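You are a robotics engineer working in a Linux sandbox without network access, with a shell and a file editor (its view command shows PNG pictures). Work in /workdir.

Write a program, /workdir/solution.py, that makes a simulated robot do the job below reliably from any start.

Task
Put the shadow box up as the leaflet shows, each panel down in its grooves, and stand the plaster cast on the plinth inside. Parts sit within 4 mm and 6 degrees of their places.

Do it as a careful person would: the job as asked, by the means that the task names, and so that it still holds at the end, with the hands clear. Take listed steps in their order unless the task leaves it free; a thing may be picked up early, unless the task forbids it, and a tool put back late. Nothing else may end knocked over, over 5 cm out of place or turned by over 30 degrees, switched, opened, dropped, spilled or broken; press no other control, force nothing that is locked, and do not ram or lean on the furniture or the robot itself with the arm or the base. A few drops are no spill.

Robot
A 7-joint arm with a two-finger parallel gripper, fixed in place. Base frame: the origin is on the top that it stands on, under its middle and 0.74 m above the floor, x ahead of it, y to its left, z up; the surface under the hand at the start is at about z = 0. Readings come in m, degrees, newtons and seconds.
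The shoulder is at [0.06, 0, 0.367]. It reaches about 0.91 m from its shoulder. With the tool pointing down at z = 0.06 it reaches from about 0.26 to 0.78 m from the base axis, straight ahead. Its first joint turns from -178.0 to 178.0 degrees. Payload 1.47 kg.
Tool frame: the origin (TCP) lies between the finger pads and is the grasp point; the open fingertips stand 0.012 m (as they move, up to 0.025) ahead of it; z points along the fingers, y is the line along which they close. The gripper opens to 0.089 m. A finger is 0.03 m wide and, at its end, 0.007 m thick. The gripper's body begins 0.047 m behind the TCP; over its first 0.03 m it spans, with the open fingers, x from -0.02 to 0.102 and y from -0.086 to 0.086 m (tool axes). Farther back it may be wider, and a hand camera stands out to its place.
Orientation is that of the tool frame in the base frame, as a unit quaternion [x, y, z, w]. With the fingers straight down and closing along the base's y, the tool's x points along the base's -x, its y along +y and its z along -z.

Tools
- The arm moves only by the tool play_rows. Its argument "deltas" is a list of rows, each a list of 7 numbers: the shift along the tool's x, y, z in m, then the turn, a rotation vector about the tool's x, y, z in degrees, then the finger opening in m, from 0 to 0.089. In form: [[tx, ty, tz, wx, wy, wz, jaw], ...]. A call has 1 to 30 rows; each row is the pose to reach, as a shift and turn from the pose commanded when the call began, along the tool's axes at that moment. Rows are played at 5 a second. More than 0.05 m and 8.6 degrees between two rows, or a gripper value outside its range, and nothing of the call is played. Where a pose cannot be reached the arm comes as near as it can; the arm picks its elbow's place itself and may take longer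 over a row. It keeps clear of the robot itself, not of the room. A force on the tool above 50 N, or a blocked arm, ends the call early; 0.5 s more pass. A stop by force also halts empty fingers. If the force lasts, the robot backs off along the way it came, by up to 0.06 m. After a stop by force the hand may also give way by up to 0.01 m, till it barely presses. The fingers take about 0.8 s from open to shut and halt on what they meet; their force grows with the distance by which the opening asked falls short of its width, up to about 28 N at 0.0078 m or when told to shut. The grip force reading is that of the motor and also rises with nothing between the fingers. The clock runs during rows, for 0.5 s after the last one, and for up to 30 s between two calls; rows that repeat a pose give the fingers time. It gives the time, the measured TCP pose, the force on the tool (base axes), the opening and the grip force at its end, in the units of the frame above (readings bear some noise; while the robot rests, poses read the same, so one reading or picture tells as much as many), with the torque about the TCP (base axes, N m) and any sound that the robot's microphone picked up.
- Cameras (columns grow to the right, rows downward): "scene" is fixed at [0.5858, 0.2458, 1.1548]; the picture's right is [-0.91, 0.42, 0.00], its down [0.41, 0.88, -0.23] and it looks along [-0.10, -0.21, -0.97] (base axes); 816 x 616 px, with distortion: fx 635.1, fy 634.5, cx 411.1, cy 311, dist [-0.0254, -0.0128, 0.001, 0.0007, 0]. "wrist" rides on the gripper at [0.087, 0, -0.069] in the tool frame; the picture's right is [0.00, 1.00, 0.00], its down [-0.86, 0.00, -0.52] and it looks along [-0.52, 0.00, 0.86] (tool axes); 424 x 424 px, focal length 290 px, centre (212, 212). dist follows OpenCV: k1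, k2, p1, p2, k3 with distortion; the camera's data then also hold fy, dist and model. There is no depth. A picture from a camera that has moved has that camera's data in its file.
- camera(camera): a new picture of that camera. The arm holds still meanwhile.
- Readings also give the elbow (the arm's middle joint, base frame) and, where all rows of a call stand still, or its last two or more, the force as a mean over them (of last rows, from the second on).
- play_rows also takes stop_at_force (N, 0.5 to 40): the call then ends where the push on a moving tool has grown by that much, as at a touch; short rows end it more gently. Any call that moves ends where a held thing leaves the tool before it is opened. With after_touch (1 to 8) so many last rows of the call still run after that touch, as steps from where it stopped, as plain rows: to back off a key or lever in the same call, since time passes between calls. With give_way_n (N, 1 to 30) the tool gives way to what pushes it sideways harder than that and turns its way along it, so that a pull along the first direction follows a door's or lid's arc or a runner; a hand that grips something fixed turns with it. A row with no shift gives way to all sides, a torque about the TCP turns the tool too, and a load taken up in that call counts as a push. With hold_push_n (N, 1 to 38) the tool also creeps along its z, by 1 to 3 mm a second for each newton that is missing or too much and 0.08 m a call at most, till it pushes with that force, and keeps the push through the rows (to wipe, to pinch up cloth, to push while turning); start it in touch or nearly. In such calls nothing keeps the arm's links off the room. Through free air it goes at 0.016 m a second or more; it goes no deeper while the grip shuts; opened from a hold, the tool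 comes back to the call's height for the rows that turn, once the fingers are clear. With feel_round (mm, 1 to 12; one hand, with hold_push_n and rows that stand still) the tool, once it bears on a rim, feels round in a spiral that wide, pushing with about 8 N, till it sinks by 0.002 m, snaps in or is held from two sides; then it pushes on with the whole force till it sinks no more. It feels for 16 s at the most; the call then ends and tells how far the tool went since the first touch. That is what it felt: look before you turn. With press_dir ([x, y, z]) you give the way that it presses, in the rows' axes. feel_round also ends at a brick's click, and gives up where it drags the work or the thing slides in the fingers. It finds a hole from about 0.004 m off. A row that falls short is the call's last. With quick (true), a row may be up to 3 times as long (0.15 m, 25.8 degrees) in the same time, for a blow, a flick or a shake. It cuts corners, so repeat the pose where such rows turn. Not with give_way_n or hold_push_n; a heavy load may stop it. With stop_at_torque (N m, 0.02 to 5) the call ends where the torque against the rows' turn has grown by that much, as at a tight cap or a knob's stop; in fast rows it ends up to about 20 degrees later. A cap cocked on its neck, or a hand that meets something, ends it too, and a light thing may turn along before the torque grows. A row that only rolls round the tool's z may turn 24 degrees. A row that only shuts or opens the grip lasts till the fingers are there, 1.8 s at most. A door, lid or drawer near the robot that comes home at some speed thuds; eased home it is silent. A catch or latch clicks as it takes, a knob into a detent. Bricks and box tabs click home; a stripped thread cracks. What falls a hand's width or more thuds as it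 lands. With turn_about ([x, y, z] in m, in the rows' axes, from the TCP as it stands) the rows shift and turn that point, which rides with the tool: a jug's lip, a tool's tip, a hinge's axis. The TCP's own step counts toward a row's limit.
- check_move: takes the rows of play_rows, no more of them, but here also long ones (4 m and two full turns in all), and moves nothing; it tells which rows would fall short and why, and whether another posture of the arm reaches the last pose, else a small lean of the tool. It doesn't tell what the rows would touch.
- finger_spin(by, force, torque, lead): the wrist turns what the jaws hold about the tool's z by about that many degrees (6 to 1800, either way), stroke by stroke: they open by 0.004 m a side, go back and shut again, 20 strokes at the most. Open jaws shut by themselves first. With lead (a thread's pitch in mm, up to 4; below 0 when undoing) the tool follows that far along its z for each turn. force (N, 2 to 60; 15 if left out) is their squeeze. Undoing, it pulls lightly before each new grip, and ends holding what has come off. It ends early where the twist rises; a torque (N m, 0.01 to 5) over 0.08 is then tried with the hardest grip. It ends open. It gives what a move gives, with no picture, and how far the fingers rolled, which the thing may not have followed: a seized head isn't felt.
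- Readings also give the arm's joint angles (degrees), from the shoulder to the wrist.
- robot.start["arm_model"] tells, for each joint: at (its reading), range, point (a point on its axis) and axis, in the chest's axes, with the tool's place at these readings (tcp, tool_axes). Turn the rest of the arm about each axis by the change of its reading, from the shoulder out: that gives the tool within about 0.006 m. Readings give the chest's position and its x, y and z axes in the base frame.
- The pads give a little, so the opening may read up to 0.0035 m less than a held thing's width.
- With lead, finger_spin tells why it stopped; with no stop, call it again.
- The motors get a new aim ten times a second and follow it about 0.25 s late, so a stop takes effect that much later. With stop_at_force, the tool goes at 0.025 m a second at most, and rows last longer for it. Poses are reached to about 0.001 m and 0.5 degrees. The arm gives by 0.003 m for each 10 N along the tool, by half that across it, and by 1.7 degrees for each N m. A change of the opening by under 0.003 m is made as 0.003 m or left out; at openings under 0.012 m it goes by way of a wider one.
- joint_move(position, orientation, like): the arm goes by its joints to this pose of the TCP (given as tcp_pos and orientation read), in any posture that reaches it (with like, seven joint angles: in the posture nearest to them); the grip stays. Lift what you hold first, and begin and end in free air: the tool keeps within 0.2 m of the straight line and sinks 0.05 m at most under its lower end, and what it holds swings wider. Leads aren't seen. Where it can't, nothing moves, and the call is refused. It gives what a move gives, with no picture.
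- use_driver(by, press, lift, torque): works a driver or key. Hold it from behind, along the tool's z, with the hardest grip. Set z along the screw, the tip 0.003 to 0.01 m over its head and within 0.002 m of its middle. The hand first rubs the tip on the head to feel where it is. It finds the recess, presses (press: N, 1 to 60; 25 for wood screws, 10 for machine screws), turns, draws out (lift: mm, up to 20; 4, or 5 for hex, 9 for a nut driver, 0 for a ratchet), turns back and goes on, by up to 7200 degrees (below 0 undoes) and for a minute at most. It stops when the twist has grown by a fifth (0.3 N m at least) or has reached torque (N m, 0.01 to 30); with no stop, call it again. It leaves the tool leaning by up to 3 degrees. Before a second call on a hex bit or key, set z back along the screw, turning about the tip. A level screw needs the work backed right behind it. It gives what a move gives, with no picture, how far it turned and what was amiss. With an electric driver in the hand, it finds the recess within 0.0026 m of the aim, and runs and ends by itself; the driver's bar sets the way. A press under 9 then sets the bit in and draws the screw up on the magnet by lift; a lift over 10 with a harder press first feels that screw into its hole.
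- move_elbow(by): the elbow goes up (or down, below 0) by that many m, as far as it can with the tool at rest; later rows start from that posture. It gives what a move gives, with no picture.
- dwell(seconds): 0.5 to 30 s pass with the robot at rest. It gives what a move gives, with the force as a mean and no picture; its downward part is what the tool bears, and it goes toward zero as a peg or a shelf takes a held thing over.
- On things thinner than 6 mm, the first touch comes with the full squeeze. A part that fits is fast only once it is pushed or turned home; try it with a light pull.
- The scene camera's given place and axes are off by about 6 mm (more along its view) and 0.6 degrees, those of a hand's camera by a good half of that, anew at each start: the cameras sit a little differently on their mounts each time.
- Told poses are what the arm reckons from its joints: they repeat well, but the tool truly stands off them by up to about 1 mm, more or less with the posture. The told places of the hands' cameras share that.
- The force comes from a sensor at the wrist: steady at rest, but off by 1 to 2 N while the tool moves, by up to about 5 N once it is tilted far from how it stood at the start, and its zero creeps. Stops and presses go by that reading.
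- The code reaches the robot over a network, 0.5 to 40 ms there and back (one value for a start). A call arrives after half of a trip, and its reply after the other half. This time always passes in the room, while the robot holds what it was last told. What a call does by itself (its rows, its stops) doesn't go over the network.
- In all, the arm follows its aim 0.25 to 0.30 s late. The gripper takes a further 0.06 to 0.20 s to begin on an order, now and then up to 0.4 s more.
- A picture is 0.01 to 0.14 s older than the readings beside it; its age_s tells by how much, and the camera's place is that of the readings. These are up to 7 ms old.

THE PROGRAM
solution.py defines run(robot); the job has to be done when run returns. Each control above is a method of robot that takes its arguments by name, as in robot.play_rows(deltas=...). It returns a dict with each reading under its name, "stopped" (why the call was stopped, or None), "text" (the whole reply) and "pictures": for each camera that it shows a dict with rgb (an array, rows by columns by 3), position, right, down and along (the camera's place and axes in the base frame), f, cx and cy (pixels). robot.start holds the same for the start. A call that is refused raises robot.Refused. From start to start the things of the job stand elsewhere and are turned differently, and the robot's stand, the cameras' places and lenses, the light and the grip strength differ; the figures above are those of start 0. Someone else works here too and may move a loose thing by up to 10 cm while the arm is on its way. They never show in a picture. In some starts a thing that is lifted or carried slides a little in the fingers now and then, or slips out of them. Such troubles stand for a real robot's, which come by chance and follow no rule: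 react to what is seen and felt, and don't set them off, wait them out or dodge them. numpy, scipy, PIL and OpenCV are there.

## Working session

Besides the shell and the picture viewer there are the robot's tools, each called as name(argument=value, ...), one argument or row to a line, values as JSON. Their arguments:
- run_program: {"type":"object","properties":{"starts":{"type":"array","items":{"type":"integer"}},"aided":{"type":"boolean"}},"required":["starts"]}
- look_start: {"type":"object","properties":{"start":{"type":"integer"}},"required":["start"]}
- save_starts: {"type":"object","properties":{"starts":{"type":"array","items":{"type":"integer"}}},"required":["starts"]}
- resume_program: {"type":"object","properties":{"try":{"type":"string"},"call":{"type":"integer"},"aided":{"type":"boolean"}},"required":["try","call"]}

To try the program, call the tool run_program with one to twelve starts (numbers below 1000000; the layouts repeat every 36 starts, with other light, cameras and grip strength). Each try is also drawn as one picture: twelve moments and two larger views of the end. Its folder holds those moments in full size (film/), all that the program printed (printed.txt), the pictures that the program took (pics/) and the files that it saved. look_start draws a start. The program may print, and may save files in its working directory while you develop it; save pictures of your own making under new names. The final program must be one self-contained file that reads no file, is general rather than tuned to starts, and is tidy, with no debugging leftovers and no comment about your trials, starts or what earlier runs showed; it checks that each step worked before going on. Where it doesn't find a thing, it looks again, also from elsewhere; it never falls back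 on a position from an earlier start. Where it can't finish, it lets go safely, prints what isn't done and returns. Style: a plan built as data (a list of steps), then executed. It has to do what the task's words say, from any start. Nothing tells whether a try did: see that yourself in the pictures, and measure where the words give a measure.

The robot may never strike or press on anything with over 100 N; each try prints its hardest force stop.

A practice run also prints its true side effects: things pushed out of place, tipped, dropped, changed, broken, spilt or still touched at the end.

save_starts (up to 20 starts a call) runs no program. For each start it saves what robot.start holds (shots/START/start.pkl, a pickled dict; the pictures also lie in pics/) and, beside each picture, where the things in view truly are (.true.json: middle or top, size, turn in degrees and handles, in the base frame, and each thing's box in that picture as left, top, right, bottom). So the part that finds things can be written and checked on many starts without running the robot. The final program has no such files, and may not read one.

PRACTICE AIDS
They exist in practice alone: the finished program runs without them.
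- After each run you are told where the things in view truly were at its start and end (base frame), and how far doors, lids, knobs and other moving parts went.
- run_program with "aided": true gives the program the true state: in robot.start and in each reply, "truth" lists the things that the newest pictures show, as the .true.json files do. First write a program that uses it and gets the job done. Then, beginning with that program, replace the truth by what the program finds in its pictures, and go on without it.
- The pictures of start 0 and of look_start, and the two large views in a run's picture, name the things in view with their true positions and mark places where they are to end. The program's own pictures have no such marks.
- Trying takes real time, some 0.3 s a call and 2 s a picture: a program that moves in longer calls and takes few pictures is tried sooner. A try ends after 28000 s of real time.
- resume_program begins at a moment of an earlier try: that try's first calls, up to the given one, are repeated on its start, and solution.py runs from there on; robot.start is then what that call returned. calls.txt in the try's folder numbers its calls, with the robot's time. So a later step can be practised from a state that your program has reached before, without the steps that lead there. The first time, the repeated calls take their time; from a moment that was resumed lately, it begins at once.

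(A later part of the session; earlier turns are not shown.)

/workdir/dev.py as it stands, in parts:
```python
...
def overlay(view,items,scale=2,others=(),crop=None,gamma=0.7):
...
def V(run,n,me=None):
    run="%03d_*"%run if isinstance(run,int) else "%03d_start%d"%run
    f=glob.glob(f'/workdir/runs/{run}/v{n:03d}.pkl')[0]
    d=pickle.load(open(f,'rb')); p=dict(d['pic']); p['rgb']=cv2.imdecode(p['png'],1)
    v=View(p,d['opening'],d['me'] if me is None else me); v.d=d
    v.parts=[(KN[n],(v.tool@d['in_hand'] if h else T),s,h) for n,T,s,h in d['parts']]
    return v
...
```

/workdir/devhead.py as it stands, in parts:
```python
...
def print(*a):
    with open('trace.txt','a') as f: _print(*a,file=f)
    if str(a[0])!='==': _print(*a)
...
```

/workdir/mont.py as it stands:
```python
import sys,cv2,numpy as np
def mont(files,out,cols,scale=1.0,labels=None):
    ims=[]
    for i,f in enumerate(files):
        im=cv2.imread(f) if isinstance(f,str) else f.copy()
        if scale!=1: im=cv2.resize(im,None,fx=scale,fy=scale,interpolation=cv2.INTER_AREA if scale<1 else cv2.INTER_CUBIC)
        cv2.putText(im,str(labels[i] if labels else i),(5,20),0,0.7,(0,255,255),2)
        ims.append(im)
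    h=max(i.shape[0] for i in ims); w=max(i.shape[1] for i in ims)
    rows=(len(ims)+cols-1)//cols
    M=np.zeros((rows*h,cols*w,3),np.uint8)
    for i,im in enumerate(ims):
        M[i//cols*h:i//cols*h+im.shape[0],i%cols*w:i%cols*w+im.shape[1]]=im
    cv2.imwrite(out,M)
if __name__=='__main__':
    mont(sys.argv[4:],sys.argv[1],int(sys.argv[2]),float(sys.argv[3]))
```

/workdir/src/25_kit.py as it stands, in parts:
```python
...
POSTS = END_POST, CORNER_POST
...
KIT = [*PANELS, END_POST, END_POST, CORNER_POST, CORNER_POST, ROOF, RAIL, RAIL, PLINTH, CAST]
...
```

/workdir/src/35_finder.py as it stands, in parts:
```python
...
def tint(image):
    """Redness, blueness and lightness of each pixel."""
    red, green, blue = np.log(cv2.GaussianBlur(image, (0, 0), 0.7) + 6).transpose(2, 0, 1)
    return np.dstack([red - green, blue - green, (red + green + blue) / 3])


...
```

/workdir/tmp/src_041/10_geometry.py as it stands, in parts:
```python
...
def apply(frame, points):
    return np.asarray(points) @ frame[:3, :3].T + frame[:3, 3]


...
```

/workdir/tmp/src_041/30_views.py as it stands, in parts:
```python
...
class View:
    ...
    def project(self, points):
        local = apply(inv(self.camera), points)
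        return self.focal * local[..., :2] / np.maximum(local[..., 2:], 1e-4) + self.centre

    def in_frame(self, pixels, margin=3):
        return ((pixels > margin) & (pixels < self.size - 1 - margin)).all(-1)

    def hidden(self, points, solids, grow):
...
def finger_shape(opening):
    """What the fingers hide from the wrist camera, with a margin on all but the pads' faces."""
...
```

```bash
cd /workdir && cat ev.sh tf.sh; tail -60 runs/051_start342/trace.txt | cut -c1-200; echo; tail -50 runs/051_start341/trace.txt | cut -c1-200
```

```text
#!/bin/sh
# ev.sh run : unusual events
for d in /workdir/runs/$(printf %03d $1)_start*; do echo "# $(basename $d) blocked:$(grep 'down:' $d/trace.txt | awk -F'[][]' '{split($2,a," "); if (a[3]>3 && $0 ~ /True/) n++} END{print n+0}')"; grep -n "SHORT\|REFUSED\|unwind\|SLID\|LOST\|WIDER\|drag\| met:\|^[a-z]" $d/trace.txt | cut -c1-${2:-90}; done
#!/bin/sh
# tf.sh run start from-pattern [lines]
sed -n "/$3/,\$p" /workdir/runs/$(printf %03d $1)_start$2/trace.txt | grep -v "review\|built\|still\|held:\|^==" | cut -c1-150 | head -${4:-40}
  t284 v53 review: red panel share 0.72 sup 146 [ 0. 0.29 1.59 -0.25 -0.05 -0.14]
  t284 v53 review: back panel share 0.56 sup 178 [ 0.83 -0.11 0.94 0.15 -0. -0.16]
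  t284 v53 review: white panel share 0.89 sup 172 [-0.72 0.22 1.68 -0.6 -0.18 -0.14]
  t284 v53 review: end post share 0.88 sup 115 [ 0.38 0.37 0.65 0.06 -0.2 -0.91]
  t284 v53 review: end post share 0.88 sup 130 [ 0.29 0.2 0.58 0.03 -0.09 -0.29]
  t284 v53 review: roof shade share 0.81 sup 276 [ 0.17 7.51 0.73 -0.14 0.1 -5.31]
  t284 v53 review: tie rail share 0.96 sup 172 [-0.32 -0.08 0.49 -0.02 0.03 0.02]
  t284 v53 review: tie rail share 0.95 sup 116 [ 0.18 0.12 0.62 -0.02 0.12 0.06]
  t284 v53 review: plinth share 0.66 sup 120 [-0.11 -0.05 0.06 0.03 0.12 -0. ]
  t284 v53 review: cast share 0.70 sup 44 [ 1.33 -0.33 -0.16 -0.04 0.06 -0. ]
  t284 v53 find: corner post 0.5247 [751.26 460.74 142.38 37.94 -15.87 -41.56]
  t284 v53    fit: share 0.49 sup 35 [816.56 527.56 26.19 -58.1 131.35 21.28]
== back right post
  t284 v53 choose: inf None None None
  t295 v54 still: share 0.26 sup 16 [-0.99 1.7 0.82 0.06 0. 0.08]
  t295 v54 pick: share 0.42 sup 48 [ 0.62 -0.91 2.23 -0.27 0.26 0.92]
  t295 v54 choose: inf None None None
back right post: there is no way to take the corner post
== back right post
  t304 v57 review: red panel share 0.73 sup 50 [-0. -0.21 0.07 -0.22 -0.06 0.29]
  t304 v57 review: back panel share 0.82 sup 40 [ 0.06 0.17 0. -0.08 0.03 -0.15]
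  t304 v57 review: white panel share 0.66 sup 62 [-2.74 -2.18 1.07 0.19 -0.6 -0.48]
  t304 v57 review: end post share 0.99 sup 10 [ 0.02 0.04 0. 0.04 -0.01 0. ]
  t304 v57 review: end post share 0.49 sup 3 [-0. -0.02 0. -0.01 0.01 -0.01]
  t304 v57 review: roof shade share 0.42 sup 71 [-1.66 6.84 0.34 0.07 -0.02 -1.59]
  t304 v57 review: tie rail share 0.96 sup 30 [-0.15 -0.71 0.16 -0.01 0. 0.1 ]
  t304 v57 review: tie rail share 0.98 sup 16 [-0. 0.42 0.04 -0.03 0. 0.02]
  t304 v57 review: plinth share 0.71 sup 77 [ 0.19 0.04 -0.17 0.06 -0.1 -0. ]
  t304 v57 review: cast share 0.77 sup 15 [ 0.61 -0.66 -0.24 -0.13 0.1 0. ]
  t304 v57 find: corner post 0.3208 [353.09 368.34 146.64 20.4 23.46 89.34]
  t320 v64 review: red panel share 0.78 sup 146 [ 0.09 0.15 1.27 -0.33 0.04 -0.12]
  t320 v64 review: back panel share 0.59 sup 182 [ 0.21 0.79 -2.21 -0.25 0.15 0.25]
  t320 v64 review: white panel share 0.90 sup 172 [-0.63 0.09 1.71 -0.62 -0.17 -0.17]
  t320 v64 review: end post share 0.88 sup 115 [ 0.4 0.41 0.87 -0. -0.01 -0.83]
  t320 v64 review: end post share 0.88 sup 130 [ 0.01 0.21 0.46 0.04 0. -0.2 ]
  t320 v64 review: roof shade share 0.80 sup 276 [ 0.51 7.71 0.85 -0.11 0.28 -5.24]
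  t320 v64 review: tie rail share 0.96 sup 169 [-0.37 -0.29 0.88 0.06 0.07 0.03]
  t320 v64 review: tie rail share 0.94 sup 116 [0.07 0.08 0.54 0.01 0.09 0.03]
  t320 v64 review: plinth share 0.68 sup 121 [-0.34 -0.24 -0.36 0.05 0.14 -0. ]
  t320 v64 review: cast share 0.74 sup 46 [ 0.85 -0.31 -0.38 -0.02 0.06 0. ]
  t320 v64 find: corner post 0.4334 [660.14 500.62 155.33 22.47 -18.75 -47.81]
  t320 v64    fit: share 0.30 sup 58 [652.07 497.38 149.85 25.18 -20.36 -47.53]
  t340 v72 review: red panel share 0.75 sup 108 [ 0.43 0.21 1.04 -0.3 0.15 0.01]
  t340 v72 review: back panel share 0.64 sup 148 [ 0.42 -0.27 0.72 0.01 0.01 -0.15]
  t340 v72 review: white panel share 0.79 sup 98 [-0.85 0.07 0.9 -0.56 -0.02 -0.07]
  t340 v72 review: end post share 0.82 sup 91 [-0.22 -0.06 0.4 0.06 -0.09 -0.57]
  t340 v72 review: end post share 0.86 sup 100 [-0.09 0.18 0.58 -0.02 0.03 -0.55]
  t340 v72 review: roof shade share 0.76 sup 212 [-0.01 7.89 0.64 -0.1 0.01 -5.21]
  t340 v72 review: tie rail share 0.93 sup 195 [ 0.1 -0.22 0.44 0.17 0.05 0. ]
  t340 v72 review: tie rail share 0.94 sup 131 [ 0.01 0.09 0.43 -0.04 0.16 0.03]
  t340 v72 review: plinth share 0.69 sup 109 [0.29 0.2 0.69 0.16 0.06 0. ]
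  t340 v72 review: cast share 0.64 sup 29 [ 0.82 -0.61 0.03 0. 0.12 0. ]
  t340 v72 find: corner post 0.4953 [796.23 365.94 132.32 41.37 -19.67 -47.06]
  t340 v72    fit: share 0.36 sup 63 [796.8 365.26 132.72 13.66 -41.11 37.62]
== back right post
  t340 v72 choose: 2.1901 [ 0. 0. -20. -120.95 -120.95 -12.71] 0.0400 True
  t356 v73 still: share 0.26 sup 62 [ 5.75 -9.65 -5.17 0.17 0.2 0.21]
back right post: the corner post has been moved
== back right post
enough at back right post

  t707 v98 review: white panel share 0.91 sup 68 [-0.61 0.16 -0.03 -0.22 0.05 0.28]
  t707 v98 review: roof shade share 0.84 sup 125 [-0.73 6.44 0.46 0.01 -0.4 -4.8 ]
  t707 v98 review: tie rail share 0.95 sup 69 [ 0.17 0.01 -0.73 0.03 -0.04 0.07]
  t707 v98 review: tie rail share 0.87 sup 48 [-0.47 1.09 -0.07 0.13 -0.34 1.94]
  t707 v98 find: cast 1.0367 [507.57 141.19 42.87 72.4 57.58 78.45]
  t707 v98    fit: share 0.65 sup 75 [509.3 143.12 48.24 71.59 55.1 78.1 ]
== plaster cast
  t707 v98 choose: inf None None None
  t717 v99 still: share 0.66 sup 55 [-0.9 0.06 0.15 0.08 0.58 0.09]
  t717 v99 pick: share 0.68 sup 132 [-1.04 -0.27 -0.45 -0.71 0.66 -4.24]
  t717 v99 choose: inf None None None
  t717 v99 drag: [463.86 141.2 87.92 90. 155.88 0. ] [100.   0.   0.]
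  t723 v100 still: share 0.78 sup 61 [ 1.27 -0.11 0.41 -0.01 0.47 0.07]
  t723 v100 pick: share 0.67 sup 193 [ 0.13 -0.34 0.2 0.2 -0.35 -2.8 ]
== plaster cast
  t741 v103 review: red panel share 0.76 sup 40 [ 0.06 0.15 -0.77 -0.08 -0.13 0.25]
  t741 v103 review: back panel share 0.87 sup 11 [ 0. -0.21 -0.02 -0.01 -0.01 0.07]
  t741 v103 review: white panel share 0.86 sup 70 [-0.65 0.18 0.3 -0.17 -0.04 0.28]
  t741 v103 review: roof shade share 0.81 sup 125 [-1.28 6.44 0.16 -0.04 -0.41 -4.71]
  t741 v103 review: tie rail share 0.93 sup 68 [ 0.82 -0.02 -1.27 0.06 -0.04 0.09]
  t741 v103 review: tie rail share 0.84 sup 49 [-0.7 0.63 -0.29 0.15 -0.2 1.79]
  t741 v103 find: cast 1.0287 [508.6 140.92 40.98 69.49 63.91 68.64]
  t741 v103    fit: share 0.68 sup 73 [509.86 143.82 47.9 66.36 60.63 70.26]
== plaster cast
  t741 v103 choose: inf None None None
  t751 v104 still: share 0.64 sup 57 [-0.85 -0.03 0.12 -0.05 0.25 0.03]
  t751 v104 pick: share 0.64 sup 132 [-0.7 0.74 -0.1 -1.39 0.11 -0.46]
  t751 v104 choose: inf None None None
  t751 v104 drag: [464.48 142.39 89.41 90. 155.88 0. ] [100.   0.   0.]
  t756 v105 still: share 0.78 sup 64 [ 0.87 0.06 -0.03 -0.06 0.67 0.1 ]
  t756 v105 pick: share 0.67 sup 194 [ 0.26 0.07 -0.08 -0.43 0.32 1.42]
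== plaster cast
  t774 v108 review: red panel share 0.76 sup 40 [-0.14 0.48 -0.51 -0.05 -0.1 0.11]
  t774 v108 review: back panel share 0.87 sup 11 [-0. 0.02 -0. 0.02 -0.01 0.09]
  t774 v108 review: white panel share 0.88 sup 71 [-0.67 0.53 -0.09 -0.22 -0. 0.18]
  t774 v108 review: roof shade share 0.82 sup 123 [-0.86 6.4 0.47 -0. -0.28 -4.73]
  t774 v108 review: tie rail share 0.94 sup 69 [ 0.31 -0.02 -1. 0.04 -0.04 0.06]
  t774 v108 review: tie rail share 0.88 sup 48 [-0.47 0.83 0.01 0.11 -0.28 1.99]
  t774 v108 find: cast 1.5285 [493.67 81.32 38.89 75.3 50.96 52.6 ]
  t774 v108    fit: share 0.65 sup 87 [494.6 81.91 45.04 72. 47.95 53.42]
== plaster cast
  t774 v108 choose: inf None None None
  t785 v109 still: share 0.73 sup 59 [-0.49 -0.09 0.21 -0.05 0.22 0.03]
  t785 v109 pick: share 0.70 sup 145 [-0.28 1.58 0.22 -1.48 0.27 1.95]
  t785 v109 choose: inf None None None
  t785 v109 drag: [453.22 99.46 87.21 155.88 -90. -0. ] [-93.97  34.2    0.  ]
  t792 v110 still: share 0.88 sup 92 [ 1.1 0.18 -0.52 -0.12 0.3 0.05]
  t792 v110 pick: share 0.77 sup 239 [ 0.34 3.27 0.44 -1.61 0.04 2.93]
== plaster cast
enough at plaster cast
```

```bash
cd /workdir && ls runs/051_start342 | head -20; cat dev.py
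```

```text
calls.txt
film
film.png
log.pkl
pics
printed.txt
s01.pkl
s01_review.png
s02.pkl
s02_review.png
s03.pkl
s03_review.png
s04.pkl
s04_review.png
s05.pkl
s05_review.png
s06.pkl
s06_review.png
s07.pkl
s07_review.png
import glob,pickle,sys,os
exec(''.join(open(f).read() for f in sorted(glob.glob('/workdir/src/*.py'))))
from mont import mont
np.set_printoptions(precision=2,suppress=True,linewidth=160)
def load(f,me,o=0.089):
    return View(pickle.load(open(f,'rb'))['pictures']['wrist'],o,me)
def show(T): 
    return '(%.2f %.2f %.2f | yaw %.2f tilt %.2f)'%(*(T[:3,3]*1000),heading(T[:3,0]),tilt(T))
def overlay(view,items,scale=2,others=(),crop=None,gamma=0.7):
    im=(255*(np.clip(view.image,0,255)[...,::-1]/255.)**gamma).astype(np.uint8)
    im=cv2.resize(im,None,fx=scale,fy=scale,interpolation=cv2.INTER_CUBIC)
    for sh,T in items:
        e=Edges(view,sh,T,[o for o in others if o[1] is not T],4.0)
        if not len(e.points): continue
        pk,m=e.match(np.zeros(len(e.points)),0.6)
        for p,mm in zip(e.pixels,m):
            cv2.circle(im,tuple(np.rint(((p+0.5)*scale-0.5)*8).astype(int)),6,(0,255,0) if mm>0.4 else (0,0,255),-1,cv2.LINE_AA,3)
    if crop is not None:
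        x0,y0,x1,y1=[int(c*scale) for c in crop]; im=im[y0:y1,x0:x1]
    return im
def edge_report(views,shape,T,others=(),width=1.5):
    """mean miss per edge, in mm, along the outward directions of the shape frame"""
    out={}
    for v in views:
        e=Edges(v,shape,T,others,5.0)
        if not len(e.points): continue
        off,J=e.linearise(np.eye(4),T); pk,m=e.match(off,width)
        for i in range(len(m)):
            if m[i]>0.3: out.setdefault(e.ids[i],[]).append((J[i,:3],pk[i]-off[i],e.local[i]))
    return out
def fit_dims(make,x0,views,T,leeway,others=(),widths=(2.5,1.5,1,0.7,0.6),sig=3.0):
    """make(x)->shape ; Gauss-Newton on dims (mm) and pose"""
    x=np.array(x0,float)
    for w in widths:
      for it in range(3):
        rows=[];ys=[];ws=[]
        sh=make(x); alts=[make(x+0.002*np.eye(len(x))[k]) for k in range(len(x))]
        for v in views:
            e=Edges(v,sh,T,others,max(4,round(3*w)))
            if not len(e.points): continue
            eye=apply(inv(T),v.camera[:3,3]); P=sh.edges(eye)[0]
            off,J=e.linearise(np.eye(4),T); pk,m=e.match(off,w)
            cols=[]
            for a in alts:
                Q=a.edges(eye)[0]; idx=cKDTree(Q).query(apply(inv(T),e.points))[1]; d=(Q[idx]-apply(inv(T),e.points))/0.002
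                d[np.linalg.norm(d,axis=1)>0.003]=0
                cols.append((J[:,:3]*d).sum(1))
            rows.append(np.c_[J[:,:6],np.array(cols).T]); ys.append(pk-off); ws.append(m*e.weights/0.5)
        A=np.concatenate(rows);y=np.concatenate(ys);W=np.concatenate(ws)
        H=A.T@(A*W[:,None])+np.diag(np.r_[leeway,np.full(len(x),sig)]**-2.)
        s=np.linalg.solve(H,A.T@(W*y)); T=T@twist(s); x=x+s[6:]
    return x,T,np.sqrt(np.diag(np.linalg.inv(H)))[6:]
U=spread((1,1,1),(1,1,1))
def loadv(f,me=None):
    d=pickle.load(open(f,'rb')); return View(d['pictures']['wrist'],d['opening'],d['me'] if me is None else me)
def trace(*a): pass
KN={k.name:k for k in (FLOOR,CORNER_POST,END_POST,PLINTH,CAST,BACK_PANEL,RED_PANEL,WHITE_PANEL,RAIL,ROOF,STAND,RACK,HOLDER,BLOCK,LEAFLET)}
def V(run,n,me=None):
    run="%03d_*"%run if isinstance(run,int) else "%03d_start%d"%run
    f=glob.glob(f'/workdir/runs/{run}/v{n:03d}.pkl')[0]
    d=pickle.load(open(f,'rb')); p=dict(d['pic']); p['rgb']=cv2.imdecode(p['png'],1)
    v=View(p,d['opening'],d['me'] if me is None else me); v.d=d
    v.parts=[(KN[n],(v.tool@d['in_hand'] if h else T),s,h) for n,T,s,h in d['parts']]
    return v
def dataset(run,s):
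    me=pickle.load(open(f'/workdir/runs/{run:03d}_start{s}/me.pkl','rb'))
    return [V((run,s),n,me) for n in range(10)]
def true_parts(s):
    from tr import truth
    T=truth(s%36); out=[]
    back=[np.array(t['centre']) for t in T if t['name']=='back panel'][0]
    for t in T:
        c=np.array(t['centre'])
        k={'stage floor':FLOOR,'corner post':CORNER_POST,'end post':END_POST,'back panel':BACK_PANEL,'tie rail':RAIL,'roof shade':ROOF,'turning plinth':PLINTH,'plaster cast':CAST}.get(t['name'])
        if t['name']=='side panel': k=RED_PANEL if np.linalg.norm(c-back)<0.13 else WHITE_PANEL
        if k is None: continue
        top=k.skin[:,2].max()+(0.009 if k is FLOOR else 0)
        out.append((k,upright(c,t['yaw'])@shift(z=t['size'][2]/2-top),t['tilt']))
    return out
SETS=[37,39,40,41,44,48,50,53,56,59,62,69]

def LOG(run):
    f=open(glob.glob('/workdir/runs/%03d_start%d/log.pkl'%run)[0],'rb'); out=[]
    while True:
        try: out.append(pickle.load(f))
        except EOFError: return out
def joint_dims(make,x0,groups,leeway,widths=(2.5,1.5,1.0,0.7,0.7),sig=1.0):
    """groups: [(views,T,others)], shared dims"""
    x=np.array(x0,float); Ts=[g[1] for g in groups]; n=len(x); G=len(groups)
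    for w in widths:
      for it in range(2):
        H=np.diag(np.r_[np.tile(leeway,G),np.broadcast_to(sig,n)]**-2.); b=np.zeros(len(H)); b[6*G:]=-(x-x0)/np.broadcast_to(sig,n)**2
        sh=make(x); alts=[make(x+0.002*np.eye(n)[k]) for k in range(n)]; sh_=[]
        for g,(views,_,others) in enumerate(groups):
          T=Ts[g]; a_=b_=0
          for v in views:
            e=Edges(v,sh,T,others,max(4,round(3*w)))
            if not len(e.points): continue
            eye=apply(inv(T),v.camera[:3,3]); L=apply(inv(T),e.points)
            off,J=e.linearise(np.eye(4),T); pk,m=e.match(off,w); a_+=(m*e.weights).sum(); b_+=e.weights.sum()
            A=np.zeros((len(off),len(H))); A[:,6*g:6*g+6]=J[:,:6]
            for k,a in enumerate(alts):
                Q=a.edges(eye)[0]; d=(Q[cKDTree(Q).query(L)[1]]-L)/0.002; d[np.linalg.norm(d,axis=1)>0.003]=0
                A[:,6*G+k]=(J[:,:3]*d).sum(1)
            W=m*e.weights/0.5; H+=A.T@(A*W[:,None]); b+=A.T@(W*(pk-off))
          sh_.append(a_/max(b_,1e-9))
        s=np.linalg.solve(H,b); x=x+s[6*G:]; Ts=[T@twist(s[6*g:6*g+6]) for g,T in enumerate(Ts)]
    return x,Ts,np.array(sh_)
def vnums(run,step,tag):
    t=open('/workdir/runs/%03d_start%d/trace.txt'%run).read().split('== '+step)[1].split('\n== ')[0]
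    return sorted({int(l.split()[1][1:]) for l in t.split('\n') if ' '+tag+':' in l})
class _R: pass
def job_at(run,n):
    from tr import start
    r=_R(); r.start=start(0); v=V(run,n); j=Job(r); b=j.bench; b.parts=[]; b.fixtures=[]; b.grey=v.d['grey']; b.boards=v.d.get('boards',[]); j.arm.mount_error[:]=v.mount_error
    for k,T,s,h in v.parts:
        if k is FLOOR: b.floor.pose=T
        elif k is LEAFLET: b.leaflet.pose=T
        elif k in KIT: b.parts.append(Thing(k,T))
        else: b.fixtures.append(Thing(k,T))
    for p in b.parts: b.judge(p)
    for k in set(KIT):
        b.parts+=[Thing(k) for _ in range(KIT.count(k)-sum(p.kind is k for p in b.parts))]
    return j,v
def lastv(run): return len(glob.glob('/workdir/runs/%03d_start%d/v*.pkl'%run))-1
```

```bash
cd /workdir && cat > t11.py <<'EOF'
from dev import *
import sys
run=(int(sys.argv[1]),int(sys.argv[2])); ns=list(map(int,sys.argv[3:]))
ims=[]
for n in ns:
    v=V(run,n); ims.append(overlay(v,[(k.shape,T) for k,T,s,h in v.parts if k in KIT],scale=1.6))
while len(ims)%3: ims.append(np.zeros_like(ims[0]))
cv2.imwrite('o.png',np.vstack([np.hstack(ims[i:i+3]) for i in range(0,len(ims),3)]))
EOF
grep -n "^==\|^[a-z]\|find:\|fit:\|choose\|drag" runs/051_start342/trace.txt | sed -n '30,90p' | cut -c1-130; python t11.py 51 341 99 104 110
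```

```text
41:== back left post
53:  t103 v17 find: corner post 0.5830 [ 626.23 -192.83 14.93 55.86 77.65 72.56]
54:  t103 v17    fit: share 0.73 sup 229 [ 479.34 -225.39 21.13 -69.35 -73.84 84.93]
55:== back left post
56:  t103 v17 choose: 7.9549 [ -0. -13.86 -22. -90.73 90.73 52.38] 0.0400 True
71:== back left post
72:  t139 v21 choose: 0.0023 [ 0. 0. -20. 0. 180. 0.] 0.0400 True
86:== back right post
87:  t170 v25 choose: 6.0048 [ 11.31 0. -18.69 166.3 -0. -68.88] 0.0400 True
96:back right post: the corner post slipped out of the fingers
97:== back right post
108:  t199 v30 find: corner post 0.5825 [551.71 -19.62 7.92 45.01 103.7 98.84]
109:  t199 v30    fit: share 0.81 sup 110 [ 444.79 -122.14 11.21 84.63 -35.68 -36.89]
110:== back right post
111:  t199 v30 choose: 14.1534 [ 0. 24.25 -16. 90.73 90.73 -52.38] 0.0400 True
114:  t209 v31 choose: inf None None None
115:  t209 v31 drag: [499.14 -70.28 46.42 90. 155.88 0. ] [-12.5  -21.65   0.  ]
118:== back right post
129:  t234 v35 find: corner post 0.2618 [543.87 -37.18 20.96 43.25 97.79 100.72]
140:  t249 v42 find: corner post 0.5289 [746.13 459.26 144.81 38.01 -16.69 -42.04]
141:  t249 v42    fit: share 0.49 sup 39 [ 812.95 525.16 27.93 -132.75 53.99 -18.09]
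142:== back right post
143:  t249 v42 choose: inf None None None
146:  t260 v43 choose: inf None None None
147:back right post: there is no way to take the corner post
148:== back right post
159:  t268 v46 find: corner post 0.3220 [356.87 368. 156.35 20.27 22.72 87.81]
170:  t284 v53 find: corner post 0.5247 [751.26 460.74 142.38 37.94 -15.87 -41.56]
171:  t284 v53    fit: share 0.49 sup 35 [816.56 527.56 26.19 -58.1 131.35 21.28]
172:== back right post
173:  t284 v53 choose: inf None None None
176:  t295 v54 choose: inf None None None
177:back right post: there is no way to take the corner post
178:== back right post
189:  t304 v57 find: corner post 0.3208 [353.09 368.34 146.64 20.4 23.46 89.34]
200:  t320 v64 find: corner post 0.4334 [660.14 500.62 155.33 22.47 -18.75 -47.81]
201:  t320 v64    fit: share 0.30 sup 58 [652.07 497.38 149.85 25.18 -20.36 -47.53]
212:  t340 v72 find: corner post 0.4953 [796.23 365.94 132.32 41.37 -19.67 -47.06]
213:  t340 v72    fit: share 0.36 sup 63 [796.8 365.26 132.72 13.66 -41.11 37.62]
214:== back right post
215:  t340 v72 choose: 2.1901 [ 0. 0. -20. -120.95 -120.95 -12.71] 0.0400 True
217:back right post: the corner post has been moved
218:== back right post
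219:enough at back right post
```

View /workdir/o.png

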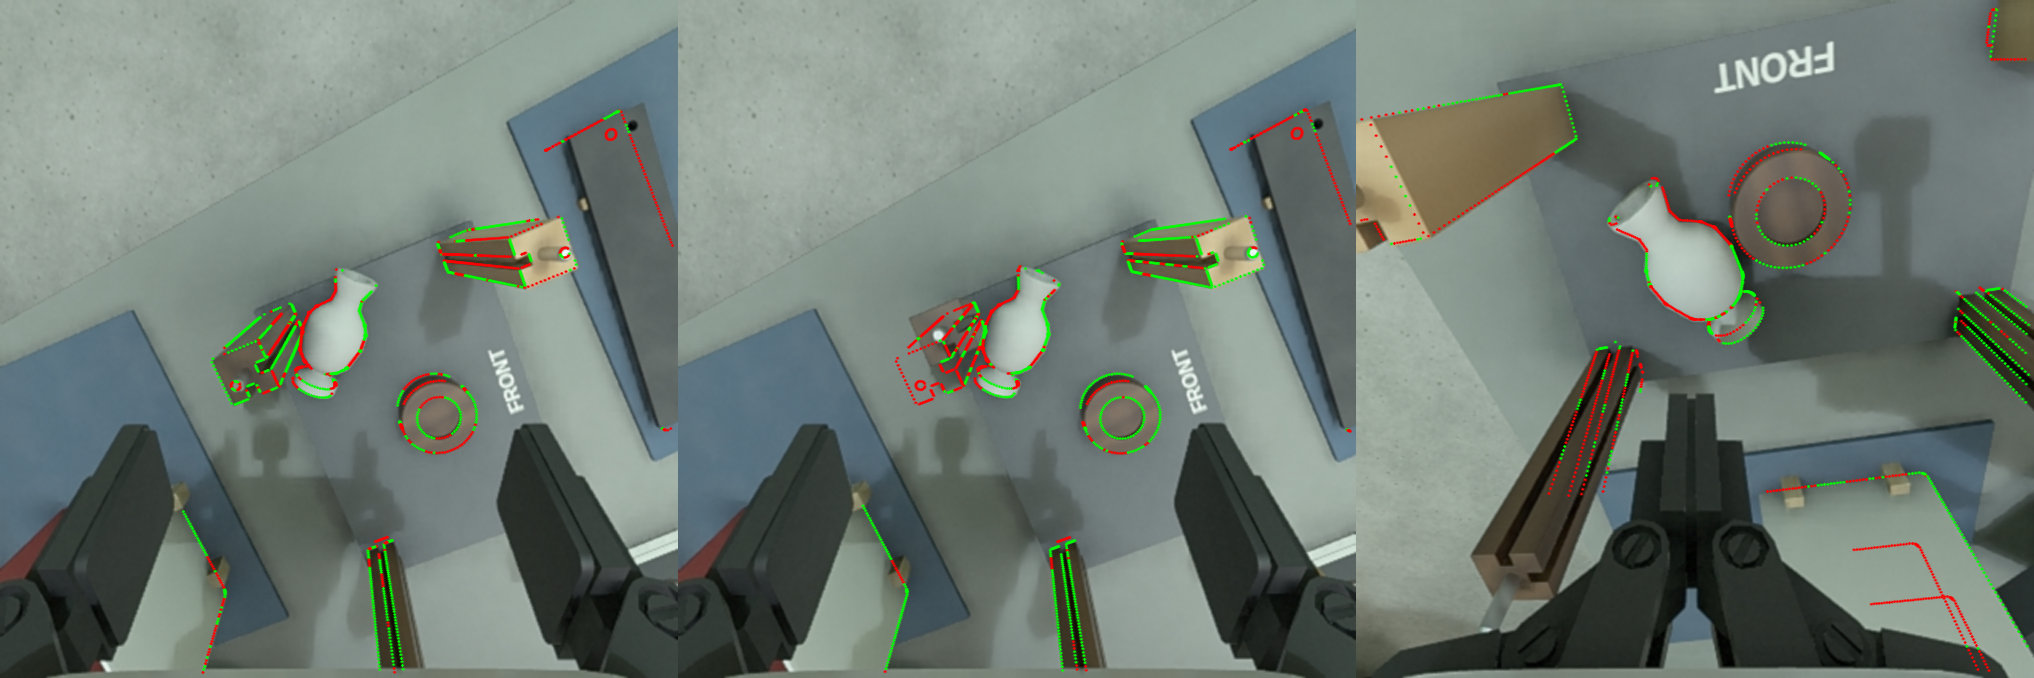

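```bash
cd /workdir && for s in 341 342 340; do echo "# $s"; grep -n "roof" runs/051_start$s/trace.txt | cut -c1-120 | head -8; grep -A1 "find: roof" runs/051_start$s/trace.txt | head -2; done; sed -n 108,120p runs/051_start342/trace.txt; python t11.py 51 342 30 31 32 33 34 35
```

```text
# 341
18:  t45 v12 find: roof shade 3.9239 [569.44 -70.65 19.77 1.58 -0.22 45.51]
48:  t102 v17 review: roof shade share 0.74 sup 217 [-0.43 -0.46 0.28 0.22 -0.35 -0.11]
87:  t160 v26 review: roof shade share 0.74 sup 184 [-0.39 -0.24 0.13 0.13 -0.18 -0.04]
128:  t232 v36 review: roof shade share 0.71 sup 206 [-1.02 6.3 -0.71 0.07 0.09 -4.72]
200:  t368 v53 review: roof shade share 0.77 sup 198 [-1.19 6.48 -0.4 -0.27 -0.1 -4.78]
257:  t465 v67 review: roof shade share 0.94 sup 51 [-0.48 5.95 1.04 0.17 0.53 -4.37]
278:  t500 v72 review: roof shade share 0.93 sup 86 [-0.4 6.12 0.31 0.08 0.33 -4.53]
305:  t563 v79 review: roof shade share 0.84 sup 187 [-0.73 6.2 -0.01 0.14 0.19 -4.71]
  t45 v12 find: roof shade 3.9239 [569.44 -70.65 19.77 1.58 -0.22 45.51]
  t45 v12    fit: share 0.81 sup 498 [ 569.35 -69.18 20.75 -0.13 1.11 -134.85]
# 342
18:  t46 v12 find: roof shade 3.3689 [596.12 -61.43 20.35 1.83 0.99 42.69]
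48:  t103 v17 review: roof shade share 0.77 sup 192 [-0.35 7.66 0.71 -0.24 -0.41 -5.41]
103:  t199 v30 review: roof shade share 0.73 sup 207 [-0.16 7.64 -0.71 -0.13 0.05 -5.26]
124:  t234 v35 review: roof shade share 0.82 sup 217 [-0.17 7.29 -0.11 0.02 0.3 -5.26]
135:  t249 v42 review: roof shade share 0.80 sup 276 [-0.06 7. 1.09 0.04 0.25 -5.24]
154:  t268 v46 review: roof shade share 0.38 sup 71 [-0.96 7.05 0.41 0.06 0.03 -1.67]
165:  t284 v53 review: roof shade share 0.81 sup 276 [ 0.17 7.51 0.73 -0.14 0.1 -5.31]
184:  t304 v57 review: roof shade share 0.42 sup 71 [-1.66 6.84 0.34 0.07 -0.02 -1.59]
  t46 v12 find: roof shade 3.3689 [596.12 -61.43 20.35 1.83 0.99 42.69]
  t46 v12    fit: share 0.74 sup 615 [ 594.8 -60.88 20.56 -0.12 0.2 -137.09]
# 340
18:  t44 v12 find: roof shade 2.8781 [ 350.51 -367.82 20.82 2.12 0.28 8.61]
51:  t112 v18 review: roof shade share 0.74 sup 240 [ 0.18 -0.09 0.15 -0.13 -0.16 -0.03]
90:  t172 v27 review: roof shade share 0.78 sup 170 [ 0.02 -0.35 -0.02 0.16 0.01 0.19]
129:  t235 v36 review: roof shade share 0.74 sup 205 [-0.29 -4.35 -1.05 -0.13 0.12 2.29]
174:  t310 v47 review: roof shade share 0.71 sup 193 [-0.12 -8.78 -0.21 -0.13 -0.35 1.34]
237:  t437 v62 review: roof shade share 0.84 sup 129 [ 0.57 -8.3 -0.66 -0.08 0. 1.1 ]
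258:  t476 v67 review: roof shade share 0.85 sup 158 [ 0.41 -8.61 0. -0.02 0.04 1.18]
279:  t517 v72 review: roof shade share 0.83 sup 159 [ 0.02 -8.5 -0.8 -0.11 -0.04 1.21]
  t44 v12 find: roof shade 2.8781 [ 350.51 -367.82 20.82 2.12 0.28 8.61]
  t44 v12    fit: share 0.80 sup 537 [ 350.47 -367.62 20.14 -0.36 -0.11 -170.69]
  t199 v30 find: corner post 0.5825 [551.71 -19.62 7.92 45.01 103.7 98.84]
  t199 v30    fit: share 0.81 sup 110 [ 444.79 -122.14 11.21 84.63 -35.68 -36.89]
== back right post
  t199 v30 choose: 14.1534 [ 0. 24.25 -16. 90.73 90.73 -52.38] 0.0400 True
  t209 v31 still: share 0.74 sup 153 [-0.07 -0.57 -0.52 0.33 0.2 -0.02]
  t209 v31 pick: share 0.78 sup 262 [ 0.13 -4.26 -0.18 1.95 0.15 0.96]
  t209 v31 choose: inf None None None
  t209 v31 drag: [499.14 -70.28 46.42 90. 155.88 0. ] [-12.5  -21.65   0.  ]
  t216 v32 still: share 0.79 sup 149 [ 2.68 0.62 2.2 -0.22 0.79 -0.35]
  t216 v32 pick: share 0.73 sup 409 [ 0.32 6.17 -0.42 -2.19 0.07 -0.46]
== back right post
  t234 v35 review: red panel share 0.00 sup 0 [ 0. 0. 0. 0. -0. -0.]
  t234 v35 review: back panel share 0.00 sup 0 [ 0. 0. 0. 0. 0. -0.]
```

View /workdir/o.png

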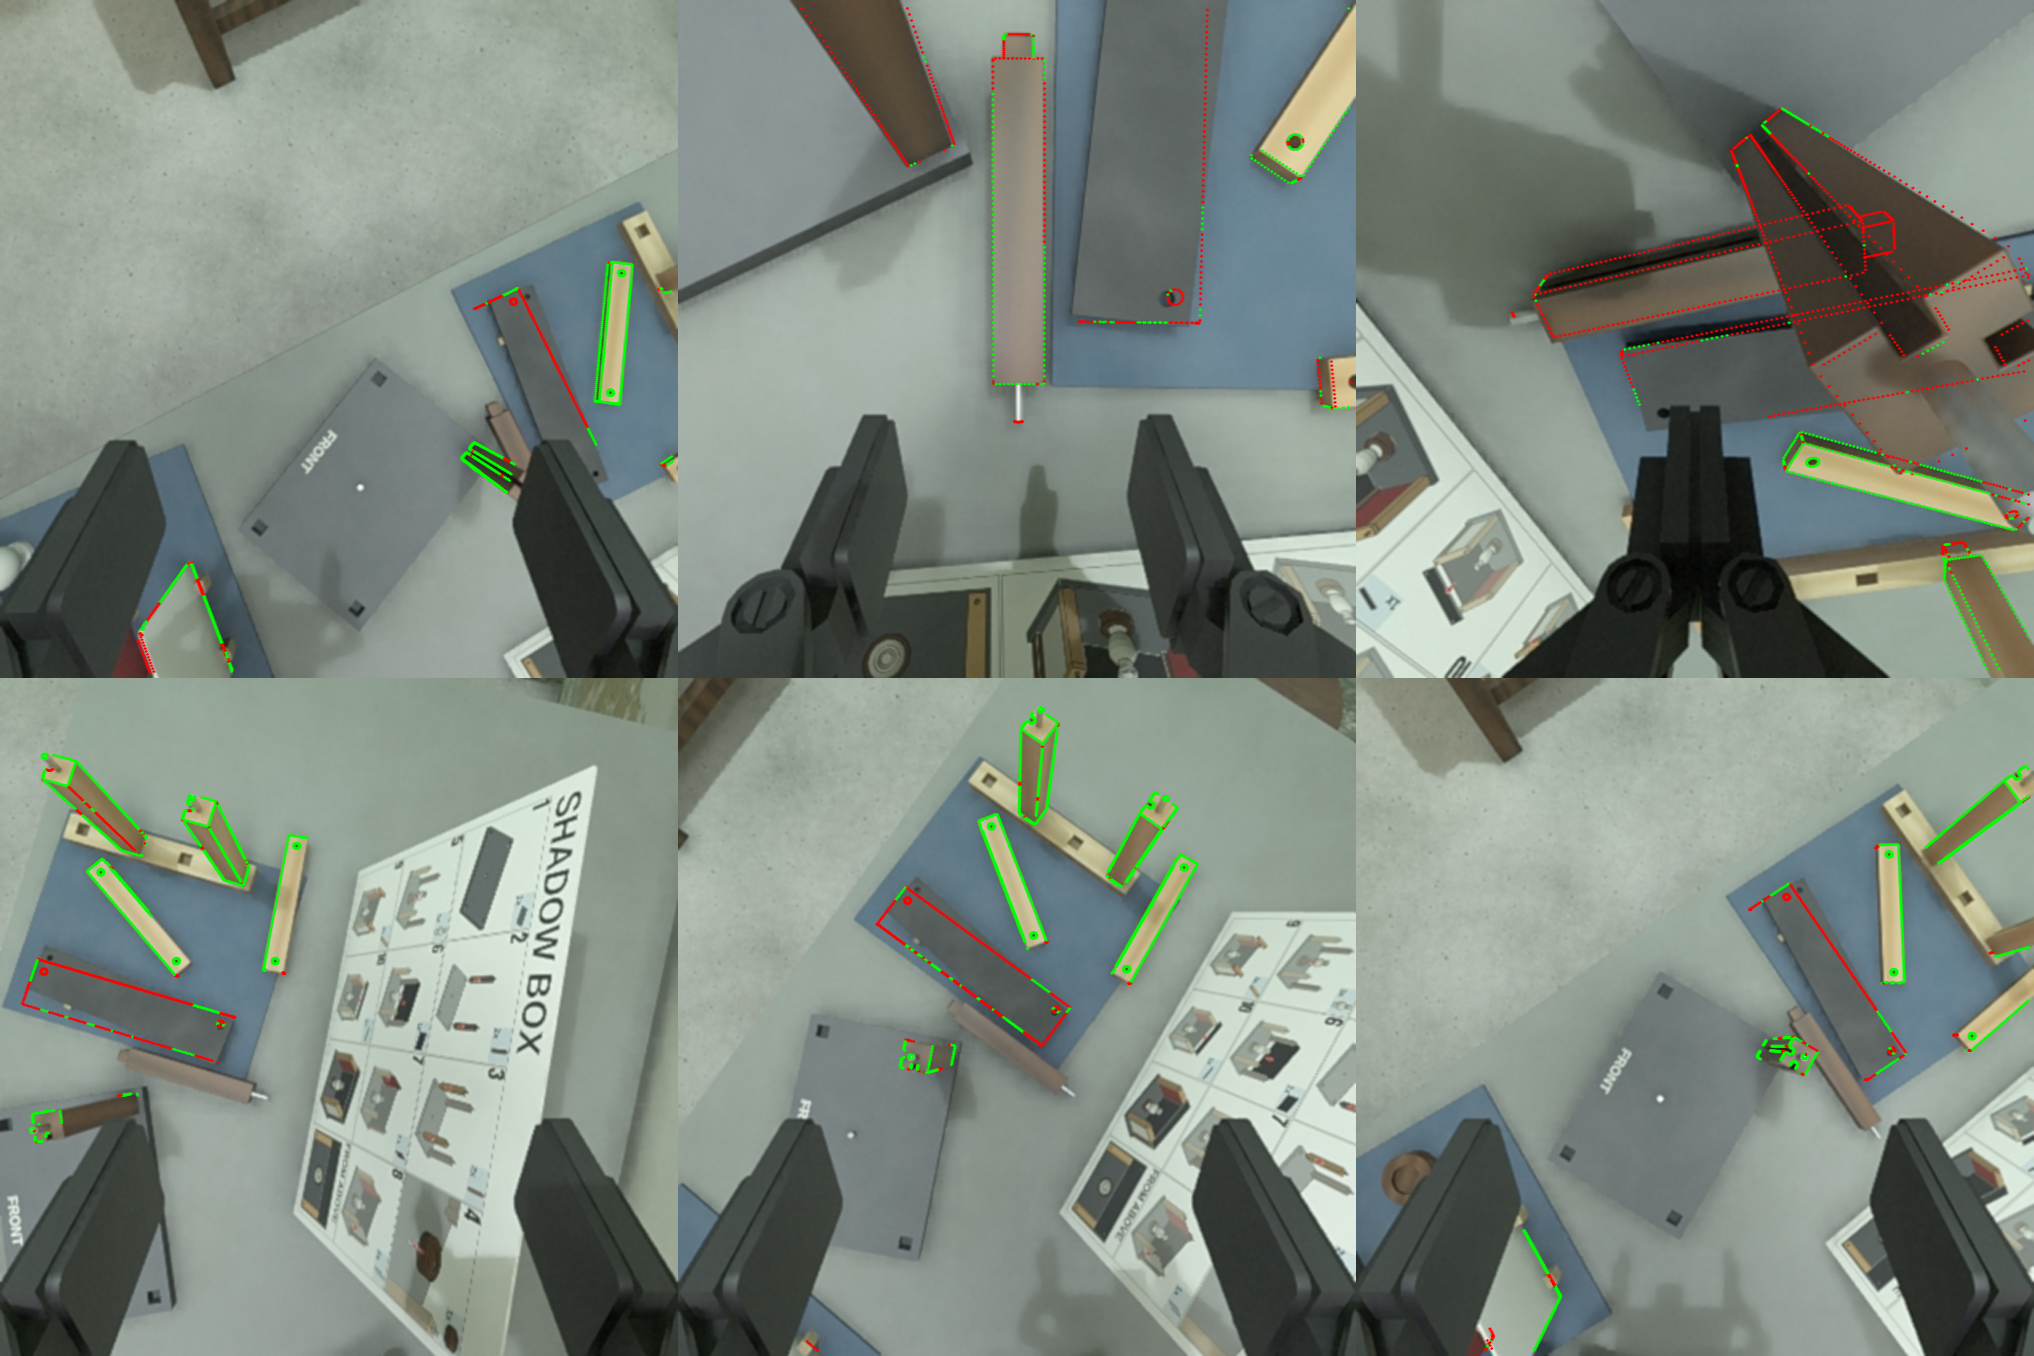

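```bash
cd /workdir && export OMP_NUM_THREADS=1 OPENBLAS_NUM_THREADS=1 && python - <<'EOF'
from dev import *
for n,px in ((33,(115,250)),(34,(208,228)),(35,(298,245)),(31,(212,130))):
    v=V((51,342),n); t=tint(v.image)-v.d['grey']; print(n,t[px[1]-1:px[1]+2,px[0]-1:px[0]+2].mean((0,1)), v.d['grey'])
# corner post top faces in many runs
import glob
rows=[]
for d in sorted(glob.glob('runs/04[78]_start*')+glob.glob('runs/05[01]_start*')):
    run=(int(d[5:8]),int(d.split('start')[1]))
    try: vs=[V(run,n) for n in range(7,13)]; w=V(run,13)
    except Exception as e: continue
    out={}
    for k,T,s,h in w.parts:
        if k in POSTS:
            for v in vs:
                p=v.project(apply(T,[-0.006,0.006,0]))
                if v.in_frame(p,10) and not v.hidden(apply(T,[[-0.006,0.006,0]]),[(finger_shape(0.089),v.tool)],0).any():
                    out.setdefault(k.name,[]).append((tint(v.image)-w.d['grey'])[int(p[1]),int(p[0])])
    print(run,{k:np.median(x,0) for k,x in out.items()})
EOF
```

```text
33 [ 0.17 -0.03 -0.31] [-0.09 -0.1   4.86]
34 [ 0.21 -0.04 -0.43] [-0.09 -0.1   4.86]
35 [ 0.2  -0.05 -0.33] [-0.09 -0.1   4.86]
31 [ 0.14 -0.03 -0.12] [-0.09 -0.1   4.86]
(47, 312) {'end post': array([ 0.18, -0.22,  0.12], dtype=float32), 'corner post': array([ 0.11, -0.08, -0.44], dtype=float32)}
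(47, 318) {'end post': array([ 0.2 , -0.24,  0.08], dtype=float32), 'corner post': array([ 0.12, -0.09, -0.37], dtype=float32)}
(47, 322) {'end post': array([ 0.19, -0.28,  0.05], dtype=float32), 'corner post': array([ 0.16, -0.11, -0.42], dtype=float32)}
(48, 324) {'end post': array([ 0.2 , -0.27,  0.07], dtype=float32), 'corner post': array([ 0.17, -0.1 , -0.44], dtype=float32)}
(48, 325) {'end post': array([ 0.21, -0.27,  0.15], dtype=float32), 'corner post': array([ 0.12, -0.08, -0.4 ], dtype=float32)}
(48, 326) {'end post': array([ 0.2 , -0.26,  0.13], dtype=float32), 'corner post': array([ 0.16, -0.1 , -0.31], dtype=float32)}
(48, 327) {'end post': array([ 0.2 , -0.26,  0.17], dtype=float32), 'corner post': array([ 0.17, -0.11, -0.29], dtype=float32)}
(48, 328) {'end post': array([ 0.2 , -0.26,  0.02], dtype=float32), 'corner post': array([ 0.15, -0.11, -0.38], dtype=float32)}
(48, 329) {'end post': array([ 0.19, -0.26,  0.15], dtype=float32), 'corner post': array([ 0.08, -0.06, -0.24], dtype=float32)}
(50, 335) {'end post': array([ 0.2 , -0.26,  0.1 ], dtype=float32), 'corner post': array([ 0.15, -0.11, -0.41], dtype=float32)}
(50, 336) {'end post': array([ 0.2 , -0.26,  0.1 ], dtype=float32), 'corner post': array([ 0.13, -0.09, -0.35], dtype=float32)}
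(50, 337) {'end post': array([ 0.2 , -0.28,  0.06], dtype=float32), 'corner post': array([ 0.17, -0.12, -0.42], dtype=float32)}
(50, 338) {'end post': array([ 0.2 , -0.26,  0.13], dtype=float32), 'corner post': array([ 0.15, -0.11, -0.27], dtype=float32)}
(51, 339) {'end post': array([ 0.19, -0.25,  0.15], dtype=float32), 'corner post': array([ 0.18, -0.11, -0.43], dtype=float32)}
(51, 340) {'end post': array([ 0.18, -0.25,  0.12], dtype=float32), 'corner post': array([ 0.1 , -0.07, -0.28], dtype=float32)}
(51, 341) {'end post': array([ 0.2 , -0.26,  0.15], dtype=float32), 'corner post': array([ 0.16, -0.09, -0.42], dtype=float32)}
(51, 342) {'end post': array([ 0.2 , -0.28,  0.09], dtype=float32), 'corner post': array([ 0.17, -0.12, -0.33], dtype=float32)}
```

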